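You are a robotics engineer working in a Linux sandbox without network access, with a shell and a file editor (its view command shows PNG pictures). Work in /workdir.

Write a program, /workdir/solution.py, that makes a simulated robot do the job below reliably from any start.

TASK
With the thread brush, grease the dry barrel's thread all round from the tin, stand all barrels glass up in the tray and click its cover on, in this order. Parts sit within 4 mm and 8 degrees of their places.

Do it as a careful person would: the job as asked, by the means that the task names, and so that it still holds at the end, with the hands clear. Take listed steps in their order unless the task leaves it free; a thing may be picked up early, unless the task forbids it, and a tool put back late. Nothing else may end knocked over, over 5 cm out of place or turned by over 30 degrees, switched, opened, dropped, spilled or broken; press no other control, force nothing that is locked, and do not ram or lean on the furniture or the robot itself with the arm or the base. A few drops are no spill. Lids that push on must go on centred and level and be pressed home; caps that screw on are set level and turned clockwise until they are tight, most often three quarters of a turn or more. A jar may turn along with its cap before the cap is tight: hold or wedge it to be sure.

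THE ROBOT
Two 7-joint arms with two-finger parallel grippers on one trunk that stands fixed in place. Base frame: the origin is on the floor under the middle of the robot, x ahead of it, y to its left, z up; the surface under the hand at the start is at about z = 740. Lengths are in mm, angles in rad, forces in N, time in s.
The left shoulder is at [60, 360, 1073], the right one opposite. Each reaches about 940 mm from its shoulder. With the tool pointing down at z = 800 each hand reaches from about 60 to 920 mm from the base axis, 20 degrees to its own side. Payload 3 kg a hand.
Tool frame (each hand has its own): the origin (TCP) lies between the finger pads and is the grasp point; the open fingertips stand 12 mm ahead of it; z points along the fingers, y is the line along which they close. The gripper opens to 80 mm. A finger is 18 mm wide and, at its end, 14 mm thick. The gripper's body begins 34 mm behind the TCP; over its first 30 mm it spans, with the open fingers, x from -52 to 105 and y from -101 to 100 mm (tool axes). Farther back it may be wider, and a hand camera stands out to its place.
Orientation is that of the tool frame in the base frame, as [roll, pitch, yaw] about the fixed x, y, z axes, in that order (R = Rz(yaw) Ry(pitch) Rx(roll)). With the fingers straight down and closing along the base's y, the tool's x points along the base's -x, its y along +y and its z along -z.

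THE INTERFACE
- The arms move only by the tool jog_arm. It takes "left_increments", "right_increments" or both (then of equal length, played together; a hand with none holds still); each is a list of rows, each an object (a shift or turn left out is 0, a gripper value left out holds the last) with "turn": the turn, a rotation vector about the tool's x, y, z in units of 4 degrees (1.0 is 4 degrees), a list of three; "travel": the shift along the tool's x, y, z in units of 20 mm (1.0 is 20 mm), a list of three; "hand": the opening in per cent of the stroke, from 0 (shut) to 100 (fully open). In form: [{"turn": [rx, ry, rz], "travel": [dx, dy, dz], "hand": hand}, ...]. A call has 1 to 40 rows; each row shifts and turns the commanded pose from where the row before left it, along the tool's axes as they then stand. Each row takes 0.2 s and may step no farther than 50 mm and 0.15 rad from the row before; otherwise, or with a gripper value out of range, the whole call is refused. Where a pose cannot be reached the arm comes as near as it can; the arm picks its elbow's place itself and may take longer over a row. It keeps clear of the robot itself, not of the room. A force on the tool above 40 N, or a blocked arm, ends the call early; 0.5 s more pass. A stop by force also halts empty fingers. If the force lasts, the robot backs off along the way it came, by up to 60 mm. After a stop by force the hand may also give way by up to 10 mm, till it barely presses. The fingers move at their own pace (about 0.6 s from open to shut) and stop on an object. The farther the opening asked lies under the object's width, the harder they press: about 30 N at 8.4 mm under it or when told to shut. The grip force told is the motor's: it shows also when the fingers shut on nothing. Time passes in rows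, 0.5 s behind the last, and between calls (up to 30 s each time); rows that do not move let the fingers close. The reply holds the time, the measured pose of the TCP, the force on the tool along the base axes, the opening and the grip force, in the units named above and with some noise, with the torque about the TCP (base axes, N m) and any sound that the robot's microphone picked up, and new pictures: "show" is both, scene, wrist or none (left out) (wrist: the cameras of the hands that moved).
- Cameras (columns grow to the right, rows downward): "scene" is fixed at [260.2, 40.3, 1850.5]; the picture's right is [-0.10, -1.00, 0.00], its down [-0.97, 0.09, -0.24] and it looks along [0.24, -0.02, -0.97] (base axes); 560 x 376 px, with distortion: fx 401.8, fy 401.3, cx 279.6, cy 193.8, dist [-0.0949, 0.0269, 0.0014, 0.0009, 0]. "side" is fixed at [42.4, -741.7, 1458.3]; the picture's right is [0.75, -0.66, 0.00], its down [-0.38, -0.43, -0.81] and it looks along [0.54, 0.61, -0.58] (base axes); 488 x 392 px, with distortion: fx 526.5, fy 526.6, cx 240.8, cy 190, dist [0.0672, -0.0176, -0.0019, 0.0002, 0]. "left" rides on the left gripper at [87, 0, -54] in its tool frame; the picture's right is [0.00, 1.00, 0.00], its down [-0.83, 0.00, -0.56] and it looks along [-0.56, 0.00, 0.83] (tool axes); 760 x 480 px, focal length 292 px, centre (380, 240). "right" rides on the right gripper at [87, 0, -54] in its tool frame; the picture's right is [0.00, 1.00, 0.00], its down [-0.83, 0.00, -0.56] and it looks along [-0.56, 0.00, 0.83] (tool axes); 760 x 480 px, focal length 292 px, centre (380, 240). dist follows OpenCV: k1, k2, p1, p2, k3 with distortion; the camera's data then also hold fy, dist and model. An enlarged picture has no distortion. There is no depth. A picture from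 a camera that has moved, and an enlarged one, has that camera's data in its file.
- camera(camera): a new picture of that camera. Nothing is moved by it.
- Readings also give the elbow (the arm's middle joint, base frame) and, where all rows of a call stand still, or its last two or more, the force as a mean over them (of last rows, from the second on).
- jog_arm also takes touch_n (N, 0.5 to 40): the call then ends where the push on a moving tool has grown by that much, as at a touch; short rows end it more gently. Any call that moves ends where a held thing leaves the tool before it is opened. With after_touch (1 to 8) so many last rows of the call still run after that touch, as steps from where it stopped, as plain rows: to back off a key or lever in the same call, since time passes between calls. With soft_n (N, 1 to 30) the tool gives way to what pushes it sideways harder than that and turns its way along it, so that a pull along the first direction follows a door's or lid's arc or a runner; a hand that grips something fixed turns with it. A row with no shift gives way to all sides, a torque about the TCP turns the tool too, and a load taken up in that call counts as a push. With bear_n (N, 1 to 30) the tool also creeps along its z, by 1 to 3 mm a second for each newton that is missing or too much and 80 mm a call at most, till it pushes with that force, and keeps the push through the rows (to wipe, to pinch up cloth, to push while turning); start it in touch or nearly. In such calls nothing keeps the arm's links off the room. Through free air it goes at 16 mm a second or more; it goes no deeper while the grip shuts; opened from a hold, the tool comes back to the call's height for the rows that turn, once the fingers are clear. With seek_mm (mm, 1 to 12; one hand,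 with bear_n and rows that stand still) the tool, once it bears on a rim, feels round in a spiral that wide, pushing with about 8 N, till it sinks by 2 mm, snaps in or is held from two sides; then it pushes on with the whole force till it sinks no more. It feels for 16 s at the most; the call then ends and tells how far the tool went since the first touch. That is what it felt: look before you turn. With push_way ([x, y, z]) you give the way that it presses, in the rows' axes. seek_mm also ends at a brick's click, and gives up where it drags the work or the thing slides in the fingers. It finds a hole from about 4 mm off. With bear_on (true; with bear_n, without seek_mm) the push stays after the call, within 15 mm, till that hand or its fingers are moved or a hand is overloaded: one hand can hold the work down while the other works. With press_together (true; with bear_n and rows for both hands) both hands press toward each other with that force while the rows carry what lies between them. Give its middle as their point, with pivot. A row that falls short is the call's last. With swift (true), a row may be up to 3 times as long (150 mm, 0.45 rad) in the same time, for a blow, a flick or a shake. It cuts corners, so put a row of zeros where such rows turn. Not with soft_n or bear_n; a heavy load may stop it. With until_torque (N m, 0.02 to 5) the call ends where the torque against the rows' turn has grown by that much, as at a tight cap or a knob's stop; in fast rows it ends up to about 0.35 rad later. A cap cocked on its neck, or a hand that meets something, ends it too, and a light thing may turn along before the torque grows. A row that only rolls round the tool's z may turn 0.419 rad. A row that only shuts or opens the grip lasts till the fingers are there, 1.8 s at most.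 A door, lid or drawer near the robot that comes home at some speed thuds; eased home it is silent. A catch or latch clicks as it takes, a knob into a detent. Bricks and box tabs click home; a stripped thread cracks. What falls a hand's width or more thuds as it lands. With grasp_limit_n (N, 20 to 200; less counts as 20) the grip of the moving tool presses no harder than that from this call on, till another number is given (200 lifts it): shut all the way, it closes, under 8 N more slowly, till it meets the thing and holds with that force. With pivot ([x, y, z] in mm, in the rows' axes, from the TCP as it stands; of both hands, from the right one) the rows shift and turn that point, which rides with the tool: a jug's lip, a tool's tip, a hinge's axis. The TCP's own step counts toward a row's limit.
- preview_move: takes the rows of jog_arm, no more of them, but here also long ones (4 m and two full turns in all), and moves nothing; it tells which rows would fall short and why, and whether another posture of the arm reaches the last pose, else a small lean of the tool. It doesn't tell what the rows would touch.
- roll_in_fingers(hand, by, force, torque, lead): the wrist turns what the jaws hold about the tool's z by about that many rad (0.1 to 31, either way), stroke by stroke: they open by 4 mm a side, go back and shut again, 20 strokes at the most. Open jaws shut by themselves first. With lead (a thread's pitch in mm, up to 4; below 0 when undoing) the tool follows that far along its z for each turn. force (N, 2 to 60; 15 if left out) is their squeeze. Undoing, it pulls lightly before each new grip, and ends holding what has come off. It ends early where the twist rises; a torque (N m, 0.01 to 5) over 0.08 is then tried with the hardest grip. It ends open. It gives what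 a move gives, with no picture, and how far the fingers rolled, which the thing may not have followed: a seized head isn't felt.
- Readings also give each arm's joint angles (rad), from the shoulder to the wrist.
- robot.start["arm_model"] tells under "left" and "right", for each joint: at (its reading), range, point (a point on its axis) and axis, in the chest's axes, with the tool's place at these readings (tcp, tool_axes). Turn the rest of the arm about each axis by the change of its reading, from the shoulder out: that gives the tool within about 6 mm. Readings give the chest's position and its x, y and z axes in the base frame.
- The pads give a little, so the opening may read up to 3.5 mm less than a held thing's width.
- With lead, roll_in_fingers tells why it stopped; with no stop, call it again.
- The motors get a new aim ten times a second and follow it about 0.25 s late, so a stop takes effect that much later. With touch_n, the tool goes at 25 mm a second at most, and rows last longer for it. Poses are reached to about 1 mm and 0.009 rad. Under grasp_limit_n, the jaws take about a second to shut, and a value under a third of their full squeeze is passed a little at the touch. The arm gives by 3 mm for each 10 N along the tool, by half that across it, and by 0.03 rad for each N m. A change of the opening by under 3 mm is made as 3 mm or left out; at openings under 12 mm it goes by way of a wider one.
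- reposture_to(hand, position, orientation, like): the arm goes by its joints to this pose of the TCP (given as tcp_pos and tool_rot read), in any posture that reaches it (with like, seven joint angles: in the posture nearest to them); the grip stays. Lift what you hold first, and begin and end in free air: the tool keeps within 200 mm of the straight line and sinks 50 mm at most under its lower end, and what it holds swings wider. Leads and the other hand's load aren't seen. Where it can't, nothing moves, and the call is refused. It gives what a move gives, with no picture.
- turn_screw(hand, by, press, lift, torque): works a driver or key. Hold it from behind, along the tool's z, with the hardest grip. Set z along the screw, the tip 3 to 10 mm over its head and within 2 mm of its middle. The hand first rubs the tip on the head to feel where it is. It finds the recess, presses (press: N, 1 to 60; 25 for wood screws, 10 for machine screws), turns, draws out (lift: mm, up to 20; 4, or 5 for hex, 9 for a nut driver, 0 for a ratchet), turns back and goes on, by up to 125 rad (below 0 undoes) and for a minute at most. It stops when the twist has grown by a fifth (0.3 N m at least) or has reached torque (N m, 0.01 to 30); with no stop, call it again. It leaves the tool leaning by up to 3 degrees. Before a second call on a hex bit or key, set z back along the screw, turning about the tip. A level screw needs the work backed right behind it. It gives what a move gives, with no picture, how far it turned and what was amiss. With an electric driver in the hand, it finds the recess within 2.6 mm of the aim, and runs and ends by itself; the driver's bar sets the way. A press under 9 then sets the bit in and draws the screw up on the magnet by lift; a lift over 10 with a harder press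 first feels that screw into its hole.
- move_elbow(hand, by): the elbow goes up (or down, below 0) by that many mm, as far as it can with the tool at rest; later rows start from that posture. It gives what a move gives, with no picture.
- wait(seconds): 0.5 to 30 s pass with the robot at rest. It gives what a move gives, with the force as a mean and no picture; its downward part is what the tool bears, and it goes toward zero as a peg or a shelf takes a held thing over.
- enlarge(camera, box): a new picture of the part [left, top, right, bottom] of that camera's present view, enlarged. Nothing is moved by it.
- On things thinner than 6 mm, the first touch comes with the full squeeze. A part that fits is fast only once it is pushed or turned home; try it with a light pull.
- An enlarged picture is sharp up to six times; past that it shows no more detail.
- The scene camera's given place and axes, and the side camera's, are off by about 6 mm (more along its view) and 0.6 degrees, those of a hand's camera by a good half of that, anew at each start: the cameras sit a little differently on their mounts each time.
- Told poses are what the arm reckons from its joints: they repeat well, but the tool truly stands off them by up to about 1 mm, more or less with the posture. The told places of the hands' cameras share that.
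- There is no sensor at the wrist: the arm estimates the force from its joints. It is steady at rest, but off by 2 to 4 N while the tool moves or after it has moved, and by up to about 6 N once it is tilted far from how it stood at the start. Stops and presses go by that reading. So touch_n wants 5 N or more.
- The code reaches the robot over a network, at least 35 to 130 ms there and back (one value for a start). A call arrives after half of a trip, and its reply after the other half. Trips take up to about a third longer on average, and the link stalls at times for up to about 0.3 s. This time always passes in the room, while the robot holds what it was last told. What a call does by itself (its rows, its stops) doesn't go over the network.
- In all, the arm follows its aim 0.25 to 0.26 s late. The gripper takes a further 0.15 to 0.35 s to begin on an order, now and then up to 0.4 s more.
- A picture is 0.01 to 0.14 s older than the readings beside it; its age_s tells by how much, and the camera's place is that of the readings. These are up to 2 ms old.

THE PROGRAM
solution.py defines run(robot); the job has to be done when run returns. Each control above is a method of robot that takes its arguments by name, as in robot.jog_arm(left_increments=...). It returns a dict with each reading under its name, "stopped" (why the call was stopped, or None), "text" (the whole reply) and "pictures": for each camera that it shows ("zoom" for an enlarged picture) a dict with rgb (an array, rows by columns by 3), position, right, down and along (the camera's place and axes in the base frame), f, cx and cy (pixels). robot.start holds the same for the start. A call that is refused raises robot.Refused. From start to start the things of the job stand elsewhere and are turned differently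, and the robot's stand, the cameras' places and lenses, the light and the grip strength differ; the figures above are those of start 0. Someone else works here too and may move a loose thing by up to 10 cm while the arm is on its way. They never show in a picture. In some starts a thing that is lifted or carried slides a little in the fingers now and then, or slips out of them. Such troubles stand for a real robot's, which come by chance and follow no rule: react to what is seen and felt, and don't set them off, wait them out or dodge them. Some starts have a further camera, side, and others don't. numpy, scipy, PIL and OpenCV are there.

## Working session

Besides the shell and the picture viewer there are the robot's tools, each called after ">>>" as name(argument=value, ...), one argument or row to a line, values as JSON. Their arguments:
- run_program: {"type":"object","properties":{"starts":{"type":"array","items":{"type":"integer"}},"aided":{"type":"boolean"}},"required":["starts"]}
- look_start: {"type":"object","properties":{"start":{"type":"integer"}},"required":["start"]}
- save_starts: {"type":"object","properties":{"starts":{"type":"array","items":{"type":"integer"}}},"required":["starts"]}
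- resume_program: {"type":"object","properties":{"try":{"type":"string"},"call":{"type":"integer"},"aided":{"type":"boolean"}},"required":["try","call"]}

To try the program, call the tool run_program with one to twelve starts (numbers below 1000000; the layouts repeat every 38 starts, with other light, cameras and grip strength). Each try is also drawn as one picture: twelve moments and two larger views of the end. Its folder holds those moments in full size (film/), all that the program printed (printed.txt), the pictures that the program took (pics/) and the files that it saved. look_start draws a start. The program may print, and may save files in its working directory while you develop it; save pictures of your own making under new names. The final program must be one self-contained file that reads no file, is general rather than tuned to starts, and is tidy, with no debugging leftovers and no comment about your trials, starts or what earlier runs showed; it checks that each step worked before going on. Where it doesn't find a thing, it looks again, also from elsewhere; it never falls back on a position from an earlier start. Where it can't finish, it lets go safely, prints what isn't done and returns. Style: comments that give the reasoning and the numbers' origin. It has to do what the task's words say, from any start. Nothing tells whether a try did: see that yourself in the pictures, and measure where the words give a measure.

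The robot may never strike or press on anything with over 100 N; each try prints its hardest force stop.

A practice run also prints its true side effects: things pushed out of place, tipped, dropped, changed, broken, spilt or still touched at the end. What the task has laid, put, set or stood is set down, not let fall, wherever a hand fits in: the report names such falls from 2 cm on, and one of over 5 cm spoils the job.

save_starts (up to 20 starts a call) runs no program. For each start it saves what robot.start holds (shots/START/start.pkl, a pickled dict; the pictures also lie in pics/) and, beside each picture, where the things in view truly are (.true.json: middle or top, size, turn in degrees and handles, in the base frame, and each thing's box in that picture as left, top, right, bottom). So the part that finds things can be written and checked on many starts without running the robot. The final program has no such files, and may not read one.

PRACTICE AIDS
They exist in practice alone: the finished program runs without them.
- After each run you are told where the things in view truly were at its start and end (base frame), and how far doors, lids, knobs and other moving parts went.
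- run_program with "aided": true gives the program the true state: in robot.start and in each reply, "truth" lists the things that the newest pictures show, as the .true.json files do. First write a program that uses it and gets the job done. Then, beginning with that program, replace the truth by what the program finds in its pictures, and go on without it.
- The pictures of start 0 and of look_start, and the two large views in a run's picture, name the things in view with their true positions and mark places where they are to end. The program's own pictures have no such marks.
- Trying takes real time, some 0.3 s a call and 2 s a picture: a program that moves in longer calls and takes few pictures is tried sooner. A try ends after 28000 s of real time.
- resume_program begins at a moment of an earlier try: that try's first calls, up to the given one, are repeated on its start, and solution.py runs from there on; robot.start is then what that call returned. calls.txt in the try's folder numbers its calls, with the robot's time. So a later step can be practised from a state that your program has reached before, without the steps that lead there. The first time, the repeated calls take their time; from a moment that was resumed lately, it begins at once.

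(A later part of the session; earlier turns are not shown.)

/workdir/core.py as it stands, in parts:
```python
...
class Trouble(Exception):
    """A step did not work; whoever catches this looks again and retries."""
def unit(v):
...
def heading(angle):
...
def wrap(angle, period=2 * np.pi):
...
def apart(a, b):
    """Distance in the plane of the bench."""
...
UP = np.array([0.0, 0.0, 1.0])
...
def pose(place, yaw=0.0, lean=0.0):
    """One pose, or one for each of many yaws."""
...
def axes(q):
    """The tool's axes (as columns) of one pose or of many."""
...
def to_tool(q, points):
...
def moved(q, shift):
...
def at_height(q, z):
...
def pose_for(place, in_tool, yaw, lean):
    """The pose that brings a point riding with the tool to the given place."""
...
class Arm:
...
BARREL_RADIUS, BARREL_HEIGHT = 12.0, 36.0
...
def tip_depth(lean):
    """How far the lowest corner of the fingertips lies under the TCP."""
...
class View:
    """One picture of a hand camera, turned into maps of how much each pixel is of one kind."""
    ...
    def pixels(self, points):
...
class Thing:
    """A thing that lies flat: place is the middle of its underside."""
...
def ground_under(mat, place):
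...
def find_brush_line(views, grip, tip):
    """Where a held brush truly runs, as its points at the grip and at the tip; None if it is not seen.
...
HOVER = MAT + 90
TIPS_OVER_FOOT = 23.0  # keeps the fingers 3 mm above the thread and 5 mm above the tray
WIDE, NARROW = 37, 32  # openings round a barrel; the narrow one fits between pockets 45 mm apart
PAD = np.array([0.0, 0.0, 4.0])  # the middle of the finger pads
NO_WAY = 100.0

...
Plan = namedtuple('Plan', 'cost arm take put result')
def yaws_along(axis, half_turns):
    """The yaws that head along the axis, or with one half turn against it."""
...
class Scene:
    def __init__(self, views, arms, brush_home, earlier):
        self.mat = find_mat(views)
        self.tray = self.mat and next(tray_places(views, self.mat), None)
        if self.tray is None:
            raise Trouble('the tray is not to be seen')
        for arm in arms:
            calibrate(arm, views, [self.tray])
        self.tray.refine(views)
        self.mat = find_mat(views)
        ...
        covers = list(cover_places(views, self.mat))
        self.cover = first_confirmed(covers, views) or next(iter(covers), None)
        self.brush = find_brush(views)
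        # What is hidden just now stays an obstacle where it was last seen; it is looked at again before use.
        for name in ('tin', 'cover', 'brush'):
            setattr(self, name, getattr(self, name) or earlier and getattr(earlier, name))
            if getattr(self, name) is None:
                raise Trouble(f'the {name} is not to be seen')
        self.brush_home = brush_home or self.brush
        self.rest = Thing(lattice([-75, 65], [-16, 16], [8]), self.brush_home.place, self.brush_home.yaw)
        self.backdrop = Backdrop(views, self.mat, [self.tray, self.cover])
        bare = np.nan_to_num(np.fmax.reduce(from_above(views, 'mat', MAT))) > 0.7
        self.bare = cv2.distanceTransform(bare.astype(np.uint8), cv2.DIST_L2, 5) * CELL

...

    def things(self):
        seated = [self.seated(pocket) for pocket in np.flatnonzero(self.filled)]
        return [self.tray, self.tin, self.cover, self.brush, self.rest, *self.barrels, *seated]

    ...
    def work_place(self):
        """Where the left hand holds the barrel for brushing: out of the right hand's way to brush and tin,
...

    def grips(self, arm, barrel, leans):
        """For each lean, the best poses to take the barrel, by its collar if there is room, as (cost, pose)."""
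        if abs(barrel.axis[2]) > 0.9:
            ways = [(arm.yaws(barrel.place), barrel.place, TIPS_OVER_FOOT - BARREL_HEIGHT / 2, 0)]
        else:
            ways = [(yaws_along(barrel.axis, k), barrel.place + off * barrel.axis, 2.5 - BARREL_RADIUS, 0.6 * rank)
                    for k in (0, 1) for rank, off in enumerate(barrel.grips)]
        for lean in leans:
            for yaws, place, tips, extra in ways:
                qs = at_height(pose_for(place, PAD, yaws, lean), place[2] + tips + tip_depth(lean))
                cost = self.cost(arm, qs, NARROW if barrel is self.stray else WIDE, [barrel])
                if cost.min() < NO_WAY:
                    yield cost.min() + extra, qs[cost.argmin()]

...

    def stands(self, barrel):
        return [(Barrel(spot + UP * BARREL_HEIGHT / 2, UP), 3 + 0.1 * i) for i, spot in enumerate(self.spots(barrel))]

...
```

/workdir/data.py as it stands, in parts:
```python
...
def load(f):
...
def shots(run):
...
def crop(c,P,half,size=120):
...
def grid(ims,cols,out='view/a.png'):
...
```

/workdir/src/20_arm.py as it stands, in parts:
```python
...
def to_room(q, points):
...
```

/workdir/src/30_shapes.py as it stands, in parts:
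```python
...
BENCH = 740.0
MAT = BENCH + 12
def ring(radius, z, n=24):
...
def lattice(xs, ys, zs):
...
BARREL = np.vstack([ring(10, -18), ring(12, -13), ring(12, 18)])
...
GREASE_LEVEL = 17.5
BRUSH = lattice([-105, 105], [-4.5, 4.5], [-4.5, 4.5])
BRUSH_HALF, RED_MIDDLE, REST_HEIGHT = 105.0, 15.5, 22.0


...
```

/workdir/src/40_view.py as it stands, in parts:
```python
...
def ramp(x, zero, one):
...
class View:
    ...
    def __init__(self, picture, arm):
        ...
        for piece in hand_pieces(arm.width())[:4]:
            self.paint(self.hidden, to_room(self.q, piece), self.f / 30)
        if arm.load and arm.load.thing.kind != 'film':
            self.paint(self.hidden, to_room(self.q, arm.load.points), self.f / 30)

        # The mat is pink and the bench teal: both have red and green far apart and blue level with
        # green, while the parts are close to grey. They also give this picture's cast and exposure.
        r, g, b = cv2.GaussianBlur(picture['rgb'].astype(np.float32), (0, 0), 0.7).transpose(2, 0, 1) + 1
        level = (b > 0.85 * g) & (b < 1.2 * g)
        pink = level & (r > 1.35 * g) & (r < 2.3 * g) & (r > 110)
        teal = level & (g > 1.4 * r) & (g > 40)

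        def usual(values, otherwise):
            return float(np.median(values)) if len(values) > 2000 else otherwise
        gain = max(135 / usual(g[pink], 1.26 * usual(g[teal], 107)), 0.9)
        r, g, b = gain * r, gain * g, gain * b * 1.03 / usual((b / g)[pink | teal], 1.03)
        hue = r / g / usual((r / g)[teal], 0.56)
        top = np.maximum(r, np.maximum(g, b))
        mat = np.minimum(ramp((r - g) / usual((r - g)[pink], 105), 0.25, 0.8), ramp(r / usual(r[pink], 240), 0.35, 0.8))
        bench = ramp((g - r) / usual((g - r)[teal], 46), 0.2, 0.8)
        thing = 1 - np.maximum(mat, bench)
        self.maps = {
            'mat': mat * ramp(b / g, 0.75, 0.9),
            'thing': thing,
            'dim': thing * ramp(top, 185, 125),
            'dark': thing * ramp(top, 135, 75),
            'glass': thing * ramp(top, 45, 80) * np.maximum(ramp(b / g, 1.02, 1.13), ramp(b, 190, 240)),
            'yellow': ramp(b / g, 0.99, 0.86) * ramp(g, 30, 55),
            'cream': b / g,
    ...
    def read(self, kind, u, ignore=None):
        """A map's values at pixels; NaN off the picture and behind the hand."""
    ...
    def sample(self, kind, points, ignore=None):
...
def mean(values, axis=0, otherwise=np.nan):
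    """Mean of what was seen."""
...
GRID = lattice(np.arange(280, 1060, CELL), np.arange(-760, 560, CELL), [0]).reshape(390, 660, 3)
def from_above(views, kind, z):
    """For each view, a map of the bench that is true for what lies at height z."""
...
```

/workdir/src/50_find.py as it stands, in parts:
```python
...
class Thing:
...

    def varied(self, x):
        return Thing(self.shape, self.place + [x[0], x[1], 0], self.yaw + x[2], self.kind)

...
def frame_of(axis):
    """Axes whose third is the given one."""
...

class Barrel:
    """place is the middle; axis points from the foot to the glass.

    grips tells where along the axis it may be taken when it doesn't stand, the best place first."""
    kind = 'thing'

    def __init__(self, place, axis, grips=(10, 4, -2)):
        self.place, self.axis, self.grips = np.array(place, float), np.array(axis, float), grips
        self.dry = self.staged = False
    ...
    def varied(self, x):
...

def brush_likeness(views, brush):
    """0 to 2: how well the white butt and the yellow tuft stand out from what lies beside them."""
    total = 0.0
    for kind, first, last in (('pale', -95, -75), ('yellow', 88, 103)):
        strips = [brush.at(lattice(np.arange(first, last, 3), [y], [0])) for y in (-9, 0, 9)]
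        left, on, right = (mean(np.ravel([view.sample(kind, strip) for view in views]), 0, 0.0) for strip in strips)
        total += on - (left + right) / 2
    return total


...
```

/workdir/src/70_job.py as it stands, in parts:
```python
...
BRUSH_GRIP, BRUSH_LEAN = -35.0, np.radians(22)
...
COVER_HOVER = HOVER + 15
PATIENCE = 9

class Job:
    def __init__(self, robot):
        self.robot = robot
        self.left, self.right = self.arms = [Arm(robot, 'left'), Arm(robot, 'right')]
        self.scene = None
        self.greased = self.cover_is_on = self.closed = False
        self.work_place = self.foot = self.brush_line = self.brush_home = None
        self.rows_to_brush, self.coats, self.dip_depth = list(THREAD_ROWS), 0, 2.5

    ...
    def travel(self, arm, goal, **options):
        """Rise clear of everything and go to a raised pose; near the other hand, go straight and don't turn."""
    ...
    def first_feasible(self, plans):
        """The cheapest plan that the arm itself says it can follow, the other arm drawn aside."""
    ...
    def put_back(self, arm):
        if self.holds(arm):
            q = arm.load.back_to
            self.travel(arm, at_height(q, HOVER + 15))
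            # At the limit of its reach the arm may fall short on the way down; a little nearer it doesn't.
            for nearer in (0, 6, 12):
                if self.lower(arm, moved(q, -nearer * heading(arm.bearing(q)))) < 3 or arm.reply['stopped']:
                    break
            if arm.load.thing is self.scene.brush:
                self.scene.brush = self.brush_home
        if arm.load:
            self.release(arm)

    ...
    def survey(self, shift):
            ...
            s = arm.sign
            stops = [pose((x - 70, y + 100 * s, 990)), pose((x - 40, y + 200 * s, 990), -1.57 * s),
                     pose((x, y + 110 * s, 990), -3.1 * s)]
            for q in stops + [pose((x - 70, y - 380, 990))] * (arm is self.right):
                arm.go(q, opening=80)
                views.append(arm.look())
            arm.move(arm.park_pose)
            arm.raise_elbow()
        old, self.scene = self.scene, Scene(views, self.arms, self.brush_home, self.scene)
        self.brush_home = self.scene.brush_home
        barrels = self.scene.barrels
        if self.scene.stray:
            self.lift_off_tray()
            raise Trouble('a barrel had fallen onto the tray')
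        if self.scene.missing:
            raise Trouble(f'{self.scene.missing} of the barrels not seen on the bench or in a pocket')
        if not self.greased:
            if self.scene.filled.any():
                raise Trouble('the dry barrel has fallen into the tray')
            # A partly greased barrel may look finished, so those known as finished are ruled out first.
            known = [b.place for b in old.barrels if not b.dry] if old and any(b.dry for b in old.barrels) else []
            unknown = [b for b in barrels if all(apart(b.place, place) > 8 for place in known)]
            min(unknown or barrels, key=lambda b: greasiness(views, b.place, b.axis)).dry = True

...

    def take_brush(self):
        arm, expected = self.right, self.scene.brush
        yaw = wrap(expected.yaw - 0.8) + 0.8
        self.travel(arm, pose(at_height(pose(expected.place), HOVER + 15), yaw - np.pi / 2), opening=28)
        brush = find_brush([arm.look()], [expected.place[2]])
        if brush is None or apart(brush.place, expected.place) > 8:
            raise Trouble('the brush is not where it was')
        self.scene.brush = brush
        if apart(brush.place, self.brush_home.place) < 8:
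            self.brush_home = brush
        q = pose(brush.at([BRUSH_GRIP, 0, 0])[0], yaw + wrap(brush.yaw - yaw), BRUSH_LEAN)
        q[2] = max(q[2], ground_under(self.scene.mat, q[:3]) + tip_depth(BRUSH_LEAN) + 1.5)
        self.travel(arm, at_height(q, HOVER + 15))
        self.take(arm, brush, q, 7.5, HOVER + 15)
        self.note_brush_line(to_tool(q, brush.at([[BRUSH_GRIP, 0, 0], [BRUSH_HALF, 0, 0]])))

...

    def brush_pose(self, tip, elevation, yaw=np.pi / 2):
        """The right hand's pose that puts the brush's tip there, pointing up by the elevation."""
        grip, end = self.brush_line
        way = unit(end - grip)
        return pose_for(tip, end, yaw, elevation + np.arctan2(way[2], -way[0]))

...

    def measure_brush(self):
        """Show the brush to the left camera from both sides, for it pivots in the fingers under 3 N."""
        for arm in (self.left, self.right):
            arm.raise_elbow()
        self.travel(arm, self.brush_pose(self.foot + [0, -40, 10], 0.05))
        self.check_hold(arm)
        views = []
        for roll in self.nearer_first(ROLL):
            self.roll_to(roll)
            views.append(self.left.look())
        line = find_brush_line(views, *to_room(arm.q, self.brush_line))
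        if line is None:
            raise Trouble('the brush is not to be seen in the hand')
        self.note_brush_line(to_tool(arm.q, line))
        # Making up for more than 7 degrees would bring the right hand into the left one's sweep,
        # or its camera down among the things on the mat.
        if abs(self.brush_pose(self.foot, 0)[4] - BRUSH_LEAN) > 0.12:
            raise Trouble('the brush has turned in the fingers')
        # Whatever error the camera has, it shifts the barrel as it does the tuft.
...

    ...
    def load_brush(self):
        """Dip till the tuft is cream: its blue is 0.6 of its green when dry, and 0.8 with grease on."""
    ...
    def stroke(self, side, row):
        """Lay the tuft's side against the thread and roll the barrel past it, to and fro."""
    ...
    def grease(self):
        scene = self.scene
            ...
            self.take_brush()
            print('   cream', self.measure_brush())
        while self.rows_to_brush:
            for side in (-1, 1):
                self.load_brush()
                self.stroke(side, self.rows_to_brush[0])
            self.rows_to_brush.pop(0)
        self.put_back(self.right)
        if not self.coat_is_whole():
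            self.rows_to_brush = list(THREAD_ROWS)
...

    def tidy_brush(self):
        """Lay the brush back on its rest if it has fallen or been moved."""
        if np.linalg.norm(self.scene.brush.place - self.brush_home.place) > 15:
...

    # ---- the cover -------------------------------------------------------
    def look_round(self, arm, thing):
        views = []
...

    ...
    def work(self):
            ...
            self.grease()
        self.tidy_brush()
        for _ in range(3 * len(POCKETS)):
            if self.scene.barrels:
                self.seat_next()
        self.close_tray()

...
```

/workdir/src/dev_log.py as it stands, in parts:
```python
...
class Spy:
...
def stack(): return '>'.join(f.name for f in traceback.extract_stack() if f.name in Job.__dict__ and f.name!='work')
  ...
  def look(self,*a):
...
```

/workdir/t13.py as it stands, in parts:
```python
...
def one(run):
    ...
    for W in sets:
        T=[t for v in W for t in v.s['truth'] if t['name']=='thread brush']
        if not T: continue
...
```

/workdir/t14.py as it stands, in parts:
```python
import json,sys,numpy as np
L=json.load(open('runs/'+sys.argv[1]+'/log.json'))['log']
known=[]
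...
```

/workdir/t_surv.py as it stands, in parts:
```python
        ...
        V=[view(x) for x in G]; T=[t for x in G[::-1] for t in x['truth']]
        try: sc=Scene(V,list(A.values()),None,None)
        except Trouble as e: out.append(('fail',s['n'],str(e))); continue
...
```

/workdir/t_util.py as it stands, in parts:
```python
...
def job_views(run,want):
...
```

View /workdir/view/a.png

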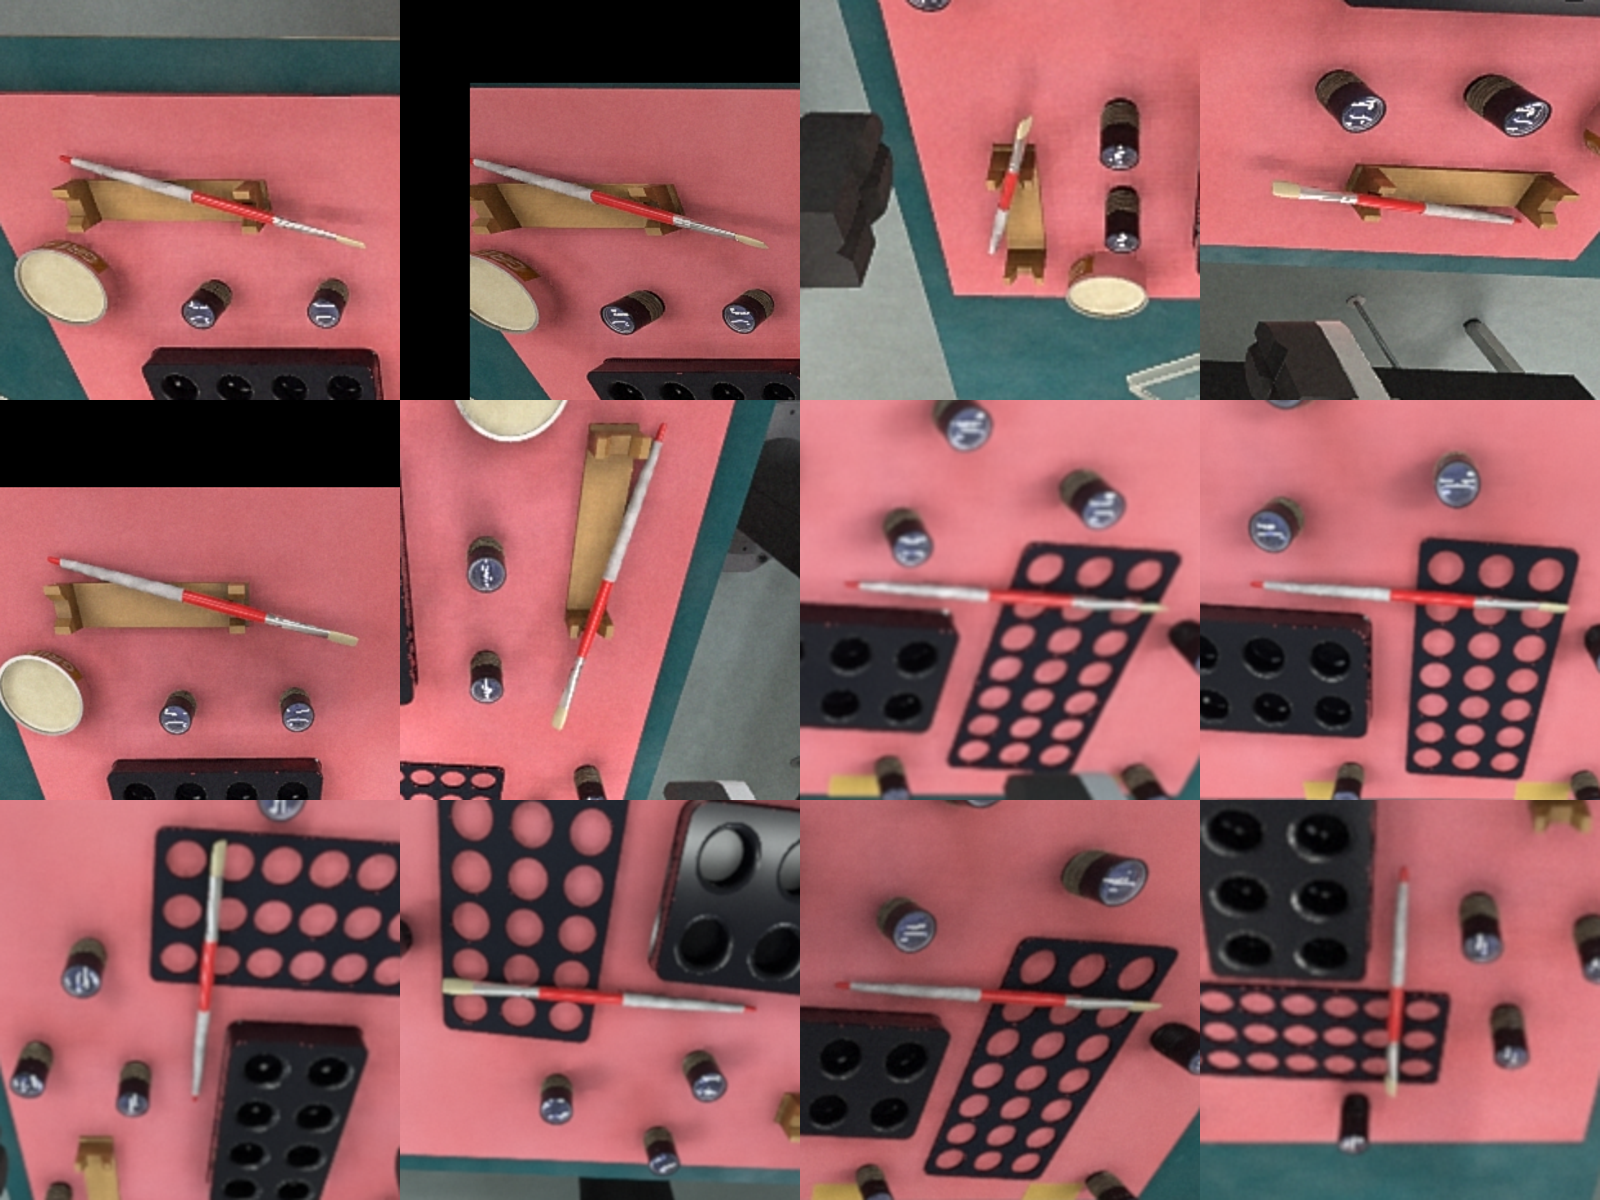

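```bash
cd /workdir && cp -r src /tmp/src_before_ctx7 && python3 - <<'E'
def sub(path, a, b):
    s=open(path).read(); assert s.count(a)==1,(path,a,s.count(a)); open(path,'w').write(s.replace(a,b))
def between(path,a,b,new):
    s=open(path).read(); i=s.index(a); j=s.index(b,i) if b else len(s); open(path,'w').write(s[:i]+new+s[j:])
F='src/50_find.py'
sub('src/30_shapes.py','''BRUSH = lattice([-105, 105], [-4.5, 4.5], [-4.5, 4.5])
BRUSH_HALF, RED_MIDDLE, REST_HEIGHT = 105.0, 15.5, 22.0
''','''# The brush's colours, each from where to where behind its tip; its axis lies 22 mm high on the rest.
BRUSH_HALF, REST_HEIGHT = 105.0, 22.0
BRUSH = np.vstack([ring(4.5, -BRUSH_HALF, 8), ring(4.5, BRUSH_HALF, 8)])
TUFT, RED, WHITE = ('yellow', 0, 19), ('red', 61, 118), ('pale', 118, 200)
REST_BASE, REST_POST, POSTS_AT = lattice([-70, 70], [-16, 16], [5]), lattice([-7, 7], [-16, 16], [30]), (-62, 52)
''')
between(F,'class Barrel:','    def varied(self, x):\n        return Barrel','''class Rod:
    """A round thing: place is its middle.

    grips tells where along its axis it may be taken when it doesn't stand, the best place first."""
    kind = 'thing'

    def __init__(self, shape, place, axis, grips):
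        self.shape, self.place, self.axis, self.grips = shape, np.array(place, float), np.array(axis, float), grips

    @property
    def upright(self):
        return self.axis[2] > 0.9

    def at(self, along):
        return self.place + np.multiply.outer(along, self.axis)

    def points(self):
        return self.shape @ frame_of(self.axis).T + self.place

    def distance(self, points):
        radius, _, half = self.shape.max(0)
        along = (points - self.place) @ self.axis
        d = np.stack([np.linalg.norm(points - self.at(along), axis=-1) - radius, np.abs(along) - half], -1)
        return np.linalg.norm(np.maximum(d, 0), axis=-1) + np.minimum(d.max(-1), 0)


class Barrel(Rod):
    """Its axis points from the foot to the glass."""

    def __init__(self, place, axis, grips=(10, 4, -2)):
        super().__init__(BARREL, place, axis, grips)
        self.dry = self.staged = False

''')
between(F,'def brush_likeness(views, brush):',None,'''def brush_match(views, lines, parts):
    """0 to 1: how well the brush's colours stand out along lines, each two points with the tip last."""
    back, tip = lines[..., :1, :], lines[..., 1:, :]
    way, scores = unit(tip - back), []
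    for kind, first, last in parts:
        behind, across, _ = lattice(np.arange(first - 6, last + 6, 2) + 0.5, np.arange(-7.5, 8), [0]).T
        inside = (behind > first) & (behind < last) & (np.abs(across) < 4)
        for view in views:
            flat = unit(np.cross(way, tip - view.told_place))
            seen = view.sample(kind, tip - behind[:, None] * way + across[:, None] * flat)
            scores.append(mean(seen[..., inside], -1) - mean(seen[..., ~inside], -1))
    return np.nansum(scores, 0) / np.maximum(np.sum(~np.isnan(scores), 0), len(parts))


def brush_frame(line):
    """Rows: along the brush, sideways and upward."""
    way = unit(line[1] - line[0])
    side = unit(np.cross(way, UP))
    return np.array([way, side, np.cross(side, way)])


def fit_brush(views, lines, parts, slack):
    """The best of the lines, adjusted till it fits the pictures; None if it doesn't.

    slack is how far each of the two points may plausibly move along the brush, sideways and upward."""
    line, slack = lines[brush_match(views, lines, parts).argmax()], np.ravel(slack)
    moves = np.eye(6)[slack > 0].reshape(-1, 2, 3) @ brush_frame(line)

    def cost(x):
        return 0.03 * np.sum((x / slack[slack > 0]) ** 2) - brush_match(views, line + np.tensordot(x, moves, 1), parts)
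    simplex = 2 * np.eye(len(moves) + 1, len(moves), -1)
    best = minimize(cost, simplex[0], method='Nelder-Mead', options={'initial_simplex': simplex, 'xatol': 0.1, 'fatol': 0.01})
    print('   tuft', best.x.round(1), round(-best.fun, 2))
    return line + np.tensordot(best.x, moves, 1) if -best.fun > 0.3 else None


class Brush(Rod):
    """Its axis points to the tuft. The grips keep the fingers off the posts of the rest."""

    def __init__(self, place, axis):
        super().__init__(BRUSH, place, axis, (-15, 5, -35, 25, -82, 72))
        self.yaw, self.ends = np.arctan2(axis[1], axis[0]), self.at([-BRUSH_HALF, BRUSH_HALF])

    @staticmethod
    def along(line):
        way = None if line is None else unit(line[1] - line[0])
        return None if line is None else Brush(line[1] - BRUSH_HALF * way, way)

    def seen_in(self, view):
        """The brush as one view shows it, if it is still about here; heights can't be told, and stay."""
        shifts = lattice(np.arange(-9, 10, 3), np.arange(-6, 7, 3), [0]) @ brush_frame(self.ends)
        return Brush.along(fit_brush([view], self.ends + shifts[:, None], (TUFT, RED, WHITE), [[0, 30, 0], [30, 30, 0]]))


def find_brush(views):
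    """The brush, level or propped up on something, or None. The search begins at the red of its handle."""
    lines = []
    for z in np.arange(BENCH + 4, MAT + 45, 6):
        red = mean(from_above(views, 'red', z), 0, 0.0)
        count, labels, stats, _ = cv2.connectedComponentsWithStats((red > 0.25).astype(np.uint8))
        for k in np.flatnonzero(stats[1:, 4] > 30) + 1:
            spots, weights = GRID[labels == k], red[labels == k]
            spread, ways = np.linalg.eigh(np.cov(spots[:, :2].T, aweights=weights))
            width, length = np.sqrt(12 * spread)
            if 35 < length < 75 and width < 20:
                middle, half = np.average(spots, 0, weights) + z * UP, (RED[1] + RED[2]) / 2
                lines += [middle + np.outer([half - 2 * BRUSH_HALF, half], unit([*(sign * ways[:, 1]), slope]))
                          for sign in (-1, 1) for slope in np.arange(-0.4, 0.41, 0.1)]
    return Brush.along(fit_brush(views, np.array(lines), (TUFT, RED, WHITE), [[0, 30, 30], [30, 30, 30]])) if lines else None


def find_held_brush(views, line):
    """Where a held brush truly runs, as its points at the grip and at the tip; None if it is not seen."""
    shifts = lattice(np.arange(-15, 16, 5), np.arange(-6, 7, 3), np.arange(-60, 61, 2.5)) @ brush_frame(line)
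    return fit_brush(views, line + shifts[:, None] * [[0], [1]], (TUFT, RED), [[0, 0, 5], [30, 30, 30]])
''')
V='src/40_view.py'
between(V,'        level = (b > 0.85','        hue = ','''        level = (b > 0.85 * g) & (b < 1.2 * g)
        pink = level & (r > np.minimum(1.35 * g, 250)) & (r < 2.3 * g) & (r > np.maximum(g + 20, 110))
        teal = level & (g > 1.4 * r) & (g > 40)

        def usual(values, otherwise):
            return float(np.median(values)) if len(values) > 2000 else otherwise
        green = usual(g[pink], 1.26 * usual(g[teal], 107))
        # In a bright picture the mat's red is clipped, and is made up from its green. White stays white.
        white = ramp(g, min(1.25 * green, 236), min(1.4 * green, 250))
        r += level * ramp(r, 245, 253) * (1 - white) * np.maximum(1.7 * g - r, 0)
        gain = np.maximum(135 / green, 0.9 * ramp(g, 0, 240) ** 4)
        r, g, b = gain * r, gain * g, gain * b * 1.03 / usual((b / g)[pink | teal], 1.03)
''')
E
cat > t21.py <<'E'
# offline: brush finder on logged runs (survey, hover, held)
from t_util import *
import sys,os,io,contextlib,pickle
from multiprocessing import Pool
def one(run):
    out=[]
    V=job_views(run,lambda s:s['tag']=='survey' or s['tag'].endswith(('take_brush','measure_brush')))
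    sv=[v for v in V if v.s['tag']=='survey']; 
    last={v.s['hand']:np.array(v.s['mount']) for v in V}
    for v in V: v.arm.mount_error=last[v.s['hand']]
    def truth(W):
        T=[t for v in W for t in v.s['truth'] if t['name']=='thread brush']; return T and T[-1]
    def call(f,*a):
        o=io.StringIO()
        with contextlib.redirect_stdout(o): r=f(*a)
        return r,float((o.getvalue().split() or [0])[-1])
    def rep(kind,b,t,m):
        if b is None: out.append((kind,run,None,m)); return
        y=np.radians(t['yaw']); d=b.place-t['centre']
        out.append((kind,run,[d@heading(y),d@heading(y+np.pi/2),d[2],np.degrees(wrap(b.yaw-y)),np.degrees(np.arcsin(b.axis[2])),t['centre'][2]],m))
    seen=[]
    for W in [sv[i:i+8] for i in range(0,len(sv)-7,8)]:
        t=truth(W)
        if not t or any(apart(t['centre'],c)<12 for c in seen): continue
        seen.append(t['centre']); b,m=call(find_brush,W); rep('survey',b,t,m)
        H=[v for v in V if v.s['tag'].endswith('take_brush') and v.s['n']>W[-1].s['n']][:1]
        if b and H and truth(H): b,m=call(b.seen_in,H[0]); rep('hover',b,truth(H),m)
    M=[v for v in V if v.s['tag'].endswith('measure_brush')]
    for a,c in list(zip(M,M[1:]))[:6]:
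        t=truth([a,c])
        if c.s['n']-a.s['n']>3 or not t: continue
        q=np.array(a.s['qs']['right']); way=np.array([-np.cos(.384),0,np.sin(.384)]) if q[4]<.6 else np.array([-np.cos(q[4]-.05),0,np.sin(q[4]-.05)])
        line,m=call(find_held_brush,[a,c],to_room(q,np.array([[0,0,0],140*way]))); rep('held',Brush.along(line),t,m)
    return out
runs=sorted(r for p in sys.argv[1:] for r in glob.glob(f'runs/{p}*') if os.path.exists(r+'/log.json'))
with Pool(2) as P: R=[x for o in P.imap(one,runs) for x in o]
for k in('survey','hover','held'):
    X=[r for r in R if r[0]==k]; print(k,len(X),'none',[(r[1][5:],r[3]) for r in X if r[2] is None],'match',np.percentile([r[3] for r in X],[0,10,50]))
    X=[r for r in X if r[2] is not None]; v=np.array([r[2] for r in X]); home=(np.abs(v[:,5]-774)<1.5)|(k=='held')
    print('   mean',v[home].mean(0),'sd',v[home].std(0),'max',np.abs(v[home]).max(0))
    for r,h in zip(X,home):
        if not h or np.abs(r[2][:4]).max()>5: print('   ',r[1][5:],np.round(r[2],1),r[3])
E
export OMP_NUM_THREADS=1 OPENBLAS_NUM_THREADS=1; time python3 t21.py 052 051 049 046 045
```

```text
survey 27 none [] match [0.55 0.57 0.63]
   mean [  0.01  -0.35   1.15   0.05  -0.92 774.  ] sd [0.66 0.68 0.56 0.1  0.24 0.  ] max [  1.36   1.44   2.86   0.23   1.55 774.  ]
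    052_start103 [ -0.9  -0.9   0.7   0.4   9.3 771. ] 0.67
    052_start112 [  1.2   0.1   1.4  -0.2   2.5 760. ] 0.63
hover 26 none [] match [0.62 0.65 0.73]
   mean [ -0.26   0.26   1.13   0.11  -0.9  774.  ] sd [0.65 1.01 0.56 0.24 0.21 0.  ] max [  1.24   2.2    2.87   0.58   1.35 774.  ]
    052_start103 [ -1.8  -0.7   0.5   1.    9.3 771. ] 0.62
    052_start112 [ -0.3  -0.1   1.3  -0.7   2.5 760. ] 0.7
held 72 none [] match [0.71 0.74 0.78]
   mean [ -0.28  -0.03   0.79  -0.09   2.12 828.11] sd [0.57 0.44 0.61 0.35 3.29 3.09] max [  1.43   1.03   2.44   1.25  18.57 832.  ]
real	1m43.734s
user	2m46.340s
sys	0m14.805s
```

```bash
cd /workdir && python3 - <<'E'
def sub(path, a, b):
    s=open(path).read(); assert s.count(a)==1,(path,a,s.count(a)); open(path,'w').write(s.replace(a,b))
def between(path,a,b,new):
    s=open(path).read(); i=s.index(a); j=s.index(b,i) if b else len(s); open(path,'w').write(s[:i]+new+s[j:])
S='src/60_scene.py'; J='src/70_job.py'
sub(S,'''        self.brush_home = brush_home or self.brush
        self.rest = Thing(lattice([-75, 65], [-16, 16], [8]), self.brush_home.place, self.brush_home.yaw)
''','''        home = self.brush_home = earlier.brush_home if earlier else self.brush
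        self.rest = [Thing(shape, (*home.at(along)[:2], MAT), home.yaw) for shape, along in REST]
''')
sub(S,'def __init__(self, views, arms, brush_home, earlier):','def __init__(self, views, arms, earlier):')
sub(S,'self.brush, self.rest, *self.barrels','self.brush, *self.rest, *self.barrels')
sub('src/30_shapes.py','''# The brush's colours, each from where to where behind its tip; its axis lies 22 mm high on the rest.
BRUSH_HALF, REST_HEIGHT = 105.0, 22.0
BRUSH = np.vstack([ring(4.5, -BRUSH_HALF, 8), ring(4.5, BRUSH_HALF, 8)])
TUFT, RED, WHITE = ('yellow', 0, 19), ('red', 61, 118), ('pale', 118, 200)
REST_BASE, REST_POST, POSTS_AT = lattice([-70, 70], [-16, 16], [5]), lattice([-7, 7], [-16, 16], [30]), (-62, 52)
''','''BRUSH_HALF = 105.0
BRUSH = np.vstack([ring(4.5, -BRUSH_HALF, 8), ring(4.5, BRUSH_HALF, 8)])
TUFT, RED, WHITE = ('yellow', 0, 19), ('red', 61, 118), ('pale', 118, 200)  # from and to how far behind the tip
# The base and the two posts of the brush's rest, each with its place along the brush.
REST = [(lattice([-half, half], [-16, 16], [top]), along) for half, top, along in ((70, 5, -5), (6, 30, -62), (6, 30, 52))]
''')
between(S,'    def grips(self, arm, barrel, leans):','    def stands(self, barrel):','''    def opening(self, rod):
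        return SLIM if rod is self.brush else NARROW if rod is self.stray else WIDE

    def grips(self, arm, rod, leans):
        """For each lean and place of grip, the best pose to take a barrel or the brush, as (cost, pose)."""
        if abs(rod.axis[2]) > 0.9:
            ways = [(arm.yaws(rod.place), rod.place, TIPS_OVER_FOOT - BARREL_HEIGHT / 2, 0)]
        else:  # the fingertips go 9.5 mm past the axis, or as far as the ground lets them
            ways = [(yaws_along(rod.axis, k), place, max(-9.5, ground_under(self.mat, place) + 1.5 - place[2]), 0.6 * rank)
                    for k in (0, 1) for rank, place in enumerate(rod.at(rod.grips))]
        for lean in leans:
            for yaws, place, tips, extra in ways:
                qs = at_height(pose_for(place, PAD, yaws, lean), place[2] + tips + tip_depth(lean))
                cost = self.cost(arm, qs, self.opening(rod), [rod])
                if cost.min() < NO_WAY:
                    yield cost.min() + extra, qs[cost.argmin()]

    def deliveries(self, arm, rod, take, results, cost=0.0):
        """Plans to leave a rod, so taken, as one of the results, given as (rod, extra cost)."""
        middle, axis = to_tool(take, rod.place), rod.axis @ axes(take)
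        standing = np.arctan2(-axis[0], -axis[2])
        for result, extra in results:
            if result.upright:
                yaws, lean = arm.yaws(result.place), standing
            else:
                yaws, lean = yaws_along(result.axis, int(standing < 0)), standing - np.copysign(np.pi / 2, standing)
            if abs(lean) < 1.15:
                qs = pose_for(result.place, middle, yaws, lean)
                there = self.cost(arm, qs, NARROW, [rod])
                if there.min() < NO_WAY:
                    yield Plan(cost + there.min() + extra, arm, take, qs[there.argmin()], result)

    def carries(self, arms, rod, results, step):
        """Such plans for both hands, leaning in steps of so many degrees."""
        return [plan for arm in arms for cost, take in self.grips(arm, rod, np.radians(np.arange(-50, 50, step)))
                for plan in self.deliveries(arm, rod, take, results, cost)]

''')
sub(S,"WIDE, NARROW = 37, 32  # openings round a barrel; the narrow one fits between pockets 45 mm apart\n","WIDE, NARROW = 37, 32  # openings round a barrel; the narrow one fits between pockets 45 mm apart\nSLIM = 20  # the opening round the brush\n")
sub(J,"self.work_place = self.foot = self.brush_line = self.brush_home = None","self.work_place = self.foot = self.brush_line = None")
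sub(J,"self.scene.brush = self.brush_home","self.scene.brush = self.scene.brush_home")
sub(J,'''Scene(views, self.arms, self.brush_home, self.scene)
        self.brush_home = self.scene.brush_home
''','''Scene(views, self.arms, self.scene)
''')
between(J,'    def take_brush(self):','    def brush_pose(self','''    def look_at_brush(self, arm, q, opening):
        """Look at the brush from this pose, and make sure that it lies where it is thought to."""
        self.travel(arm, q, opening=opening)
        brush = self.scene.brush.seen_in(arm.look())
        if brush is None:
            raise Trouble('the brush is not where it should be')
        return brush

    def tidy_brush(self):
        """Lay the brush back on its rest, with either hand, if it has fallen or been moved."""
        scene = self.scene
        if scene.brush_is_home():
            return
        _, arm, take, put, _ = self.first_feasible(scene.carries(self.arms, scene.brush, [(scene.brush_home, 0)], 10))
        self.look_at_brush(arm, at_height(take, HOVER), SLIM)
        self.take(arm, scene.brush, take, 7, HOVER + 15)
        arm.load = arm.load._replace(back_to=put)
        self.lay_brush_down(arm)

    def lay_brush_down(self, arm):
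        self.put_back(arm)
        self.look_at_brush(arm, arm.q, 80)

    def take_brush(self):
        arm, brush = self.right, self.scene.brush
        brush = self.look_at_brush(arm, pose((*brush.place[:2], HOVER + 15), brush.yaw - np.pi / 2), 28)
        q = pose(brush.at(BRUSH_GRIP), brush.yaw, BRUSH_LEAN)
        self.travel(arm, at_height(q, HOVER + 15))
        self.take(arm, brush, q, 7.5, HOVER + 15)
        self.note_brush_line(to_tool(q, brush.at([BRUSH_GRIP, BRUSH_HALF])))

    def note_brush_line(self, line):
        """Note how the brush lies in the hand, and with it the pose that lays it level on its rest."""
        self.brush_line, home = line, self.scene.brush_home
        q = self.brush_pose(home.ends[1], np.arcsin(home.axis[2]), home.yaw)
        q[4] = min(q[4], BRUSH_LEAN + 0.2)  # keeps the camera off the mat; the rest levels a drooping brush
        self.right.load = self.right.load._replace(back_to=q)

''')
sub(J,"line = find_brush_line(views, *to_room(arm.q, self.brush_line))","line = find_held_brush(views, to_room(arm.q, self.brush_line))")
between(J,'''    def tidy_brush(self):
        """Lay the brush back on its rest if''','    # ---- the cover','')
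sub(J,'''        if not self.greased:
            self.grease()
        self.tidy_brush()
''','''        self.tidy_brush()
        if not self.greased:
            self.grease()
''')
sub(J,'''            print('   cream', self.measure_brush())
        while self.rows_to_brush:
            for side in (-1, 1):
                self.load_brush()
                self.stroke(side, self.rows_to_brush[0])
            self.rows_to_brush.pop(0)
        self.put_back(self.right)
''','''            print('   cream', self.measure_brush())
            while self.rows_to_brush:
                for side in (-1, 1):
                    self.load_brush()
                    self.stroke(side, self.rows_to_brush[0])
                self.rows_to_brush.pop(0)
            self.lay_brush_down(self.right)
''')
sub(S,'''    def things(self):''','''    def brush_is_home(self):
        return np.linalg.norm(self.brush.ends - self.brush_home.ends, axis=1).max() < 12

    def things(self):''')
sub(J,"PATIENCE = 9","PATIENCE = 14")
E
sed -i 's/Scene(V,list(A.values()),None,None)/Scene(V,list(A.values()),None)/' t_surv.py; grep -n "Scene(" *.py src/dev*.py | grep -v "core.py\|solution.py"; ./mk.sh dev_log.py
cat > t22.py <<'E'
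from t_util import *
V=job_views('runs/052_start103',lambda s:s['tag']=='survey')
b=find_brush(V[:8]); print(b.place,b.axis)
W=job_views('runs/052_start103',lambda s:s['tag']=='survey' and s['n']>200)[:8]; ims=[]
for v in W[1:7]:
    c=dict(v.s); im=cv2.resize(c['rgb'],None,fx=3,fy=3,interpolation=cv2.INTER_CUBIC)
    for shape,along in REST:
        t=Thing(shape,(*b.at(along)[:2],MAT),b.yaw); P=t.points()[[0,1,3,2]]
        cv2.polylines(im,[((v.pixels(P)+.5)*3).astype(np.int32)],True,(0,255,255),1)
    u=(v.pixels(b.place)*3).astype(int); ims.append(Image.fromarray(im).crop([u[0]-260,u[1]-260,u[0]+260,u[1]+260]))
grid(ims,3)
E
python3 t22.py
```

```text
t7.py:19:    sc=Scene(V,list(A.values()),None,None); out=[]
t8.py:3:sc=Scene(V,list(A.values()),None,None)
t_scene.py:5:    S=Scene(V,list(A.values()),None,None); print(S.work_place(),S.bare[tuple(((S.work_place()-GRID[0,0])[:2]/2).astype(int))].round(),end=' '); pickle.dump(S,open(r+'/scene.pkl','wb')); out=[]; n=len(S.barrels); g=glass_in_pockets(V,S.tray).max()
t_surv.py:23:        try: sc=Scene(V,list(A.values()),None)
   tuft [ 0.7  2.6 -1.  -0.2 -1.7] 0.46
[ 470.36 -144.83  774.44] [ 0.01  1.   -0.02]
```

View /workdir/view/a.png

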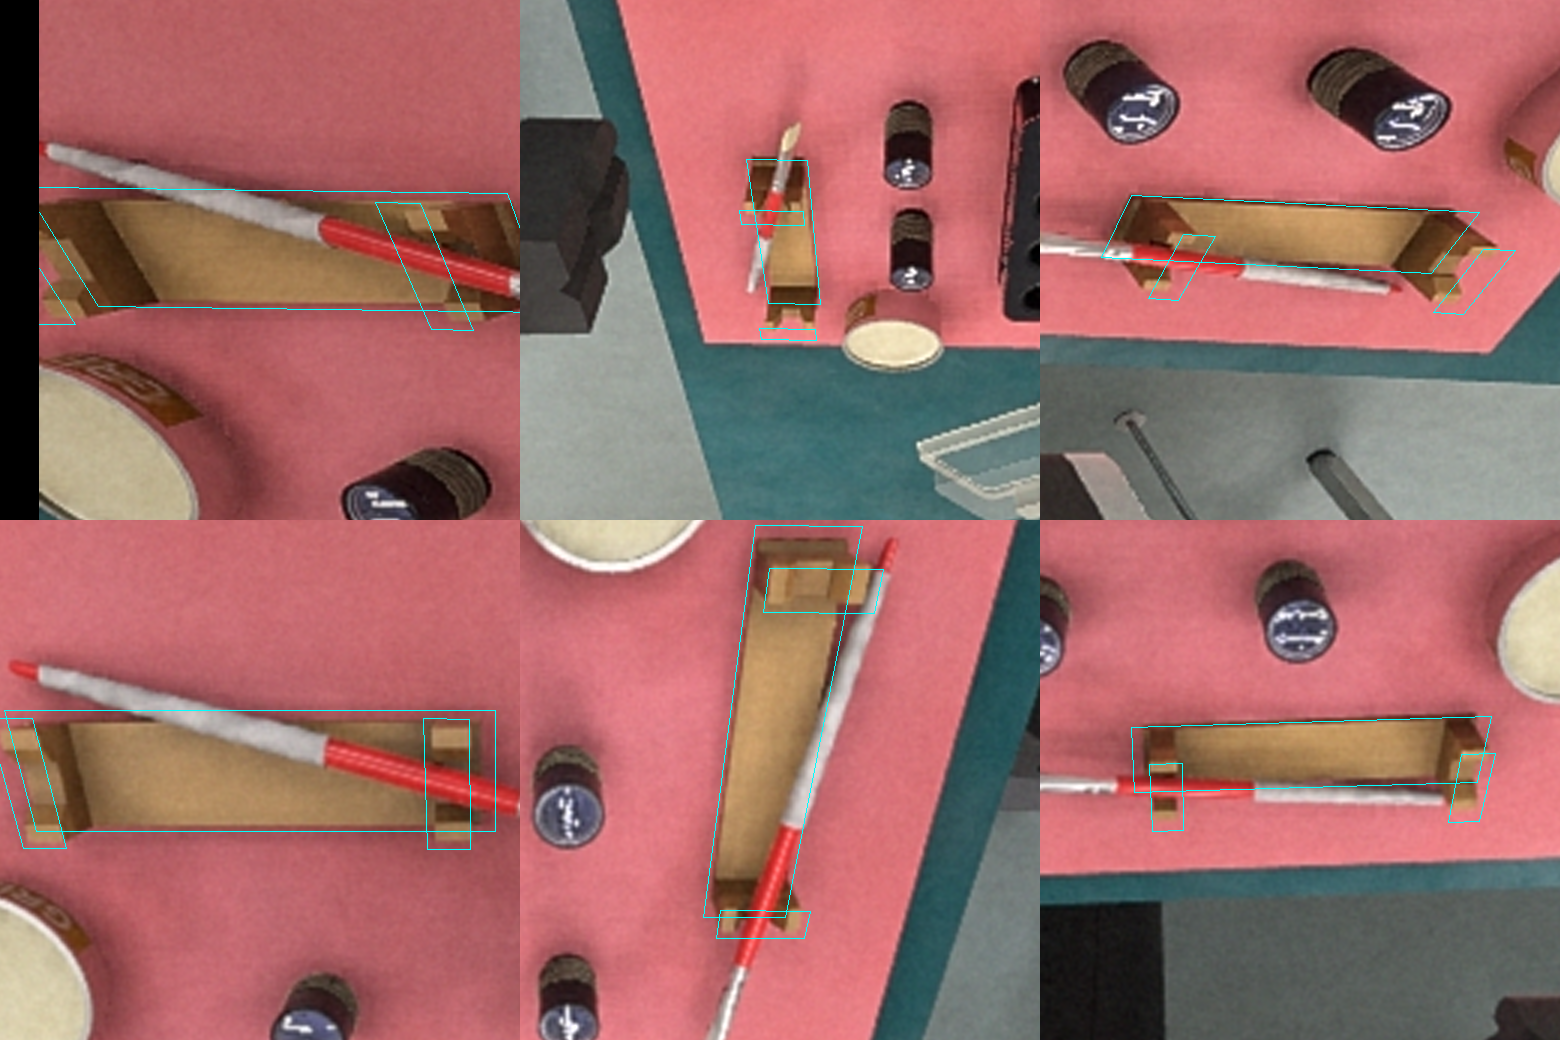

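```bash
cd /workdir && python3 - <<'E'
s=open('src/30_shapes.py').read()
s=s.replace("[-16, 16], [top]), along) for half, top, along in ((70, 5, -5), (6, 30, -62), (6, 30, 52))]","[-15, 15], [top]), along) for half, top, along in ((67, 4, -3), (6, 27, -60), (6, 27, 53))]")
open('src/30_shapes.py','w').write(s)
E
./mk.sh dev_log.py; cat > t23.py <<'E'
from data import *
import sys,io,contextlib,time
exec(open('core.py').read())
def mkarm(name):
    a=Arm.__new__(Arm); a.name=name; a.sign=1 if name=='left' else -1; a.shoulder=np.array([60,360*a.sign,1073.]); a.mount_error=np.zeros(6); a.load=None; a.missed=[]
    a.measured=lambda: a.q; a.width=lambda: a.w; return a
run=sys.argv[1]; S,_=shots(run); A={h:mkarm(h) for h in('left','right')}; arms=list(A.values())
def view(s):
    a=A[s['hand']]; a.q=np.array(s['q']); a.w=s['w']; v=View(s,a); v.s=s; return v
sv=[s for s in S if s['tag']=='survey']
first=Scene([view(s) for s in sv[:8]],arms,None); sc=Scene([view(s) for s in sv[-8:]],arms,first) if len(sv)>8 else first
def best(sc):
    P=sorted(sc.carries(arms,sc.brush,[(sc.brush_home,0)],10),key=lambda p:p.cost); return P
t=time.time(); P=best(sc); print(run,sc.brush.place,sc.brush.axis,sc.brush_is_home(),len(P),round(time.time()-t,1))
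for p in P[:3]: print(round(p.cost,1),p.arm.name,p.take.round(2),p.put.round(2))
rng=np.random.default_rng(0); res=[]; w=first.work_place()
while len(res)<15:
    u=rng.random(); c=first.tin.place*(1-u)+(w-[0,145,0])*u+rng.normal(0,25,3); yaw=np.pi/2+rng.normal(0,.3); c[2]=ground_under(first.mat,c)+4
    b=Brush(c,heading(yaw)); pts=b.at(np.arange(-105,106,5))
    if min(t.distance(pts).min() for t in first.things() if not isinstance(t,Brush))<4: continue
    first.brush=b; P=best(first); res.append(round(P[0].cost,1) if P else None)
print(res)
E
export OMP_NUM_THREADS=1 OPENBLAS_NUM_THREADS=1; echo 103 112 108 110 | tr ' ' '\n' | xargs -P2 -I{} sh -c 'python3 t23.py runs/052_start{} 2>&1 | grep -v tuft'
```

```text
runs/052_start112 [506.9  114.08 761.61] [0.05 1.   0.05] False 39 0.5
3.5 left [508.21 138.32 766.88  -1.62  -0.17   0.  ] [420.39 -69.92 779.11  -1.57  -0.13   0.  ]
3.5 right [508.29 139.71 766.88   1.52  -0.17   0.  ] [420.39 -68.53 779.05   1.57  -0.22   0.  ]
3.7 right [508.32 140.38 767.85   1.52  -0.35   0.  ] [420.39 -67.81 779.99   1.57  -0.39   0.  ]
[np.float64(2.2), None, np.float64(5.1), np.float64(2.2), np.float64(5.2), np.float64(3.4), np.float64(2.3), np.float64(1.8), None, np.float64(5.3), np.float64(6.8), np.float64(4.5), None, None, None]
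runs/052_start103 [ 465.99 -114.71  771.84] [0.21 0.96 0.16] False 55 0.5
1.1 left [ 462.62 -129.84  773.31   -1.79   -0.17    0.  ] [ 470.83 -160.32  778.73   -1.57   -0.01    0.  ]
1.2 left [ 462.77 -129.16  771.92   -1.79    0.      0.  ] [ 470.83 -159.86  777.25   -1.57    0.16    0.  ]
1.3 left [ 462.48 -130.49  774.28   -1.79   -0.35    0.  ] [ 470.83 -160.83  779.8    -1.57   -0.19    0.  ]
[np.float64(1.5), np.float64(3.4), np.float64(1.5), np.float64(1.4), np.float64(4.6), np.float64(1.5), np.float64(1.5), np.float64(3.2), np.float64(1.4), np.float64(3.8), np.float64(5.2), np.float64(1.5), np.float64(2.0), None, np.float64(3.1)]
runs/052_start108 [473.34 -85.5  774.63] [-0.  1.  0.] True 141 0.7
0.3 left [ 473.4  -100.5   777.06   -1.57    0.      0.  ] [ 471.55 -109.73  777.54   -1.57    0.      0.  ]
0.5 left [ 473.41 -101.19  778.44   -1.57   -0.17    0.  ] [ 471.55 -110.42  778.92   -1.57   -0.17    0.  ]
0.5 right [473.4  -99.8  778.44   1.58  -0.17   0.  ] [ 471.55 -109.03  778.91    1.57   -0.18    0.  ]
[np.float64(1.4), np.float64(1.5), np.float64(1.4), np.float64(1.4), np.float64(3.3), None, np.float64(1.6), np.float64(3.3), np.float64(1.5), np.float64(1.4), np.float64(1.5), None, None, np.float64(3.3), np.float64(1.4)]
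runs/052_start110 [469.83 -45.44 774.95] [-0.02  1.   -0.01] True 179 0.7
0.3 left [470.09 -60.43 777.65  -1.55   0.     0.  ] [469.71 -60.4  777.17  -1.57  -0.01   0.  ]
0.5 right [470.08 -59.74 779.03   1.59  -0.17   0.  ] [469.71 -59.73 778.56   1.57  -0.16   0.  ]
0.5 left [470.1  -61.13 779.03  -1.55  -0.17   0.  ] [469.71 -61.11 778.54  -1.57  -0.19   0.  ]
[None, np.float64(5.4), np.float64(5.7), np.float64(1.4), np.float64(1.6), np.float64(1.4), np.float64(4.4), None, np.float64(3.4), np.float64(1.6), None, np.float64(6.7), np.float64(5.4), np.float64(2.8), None]
```

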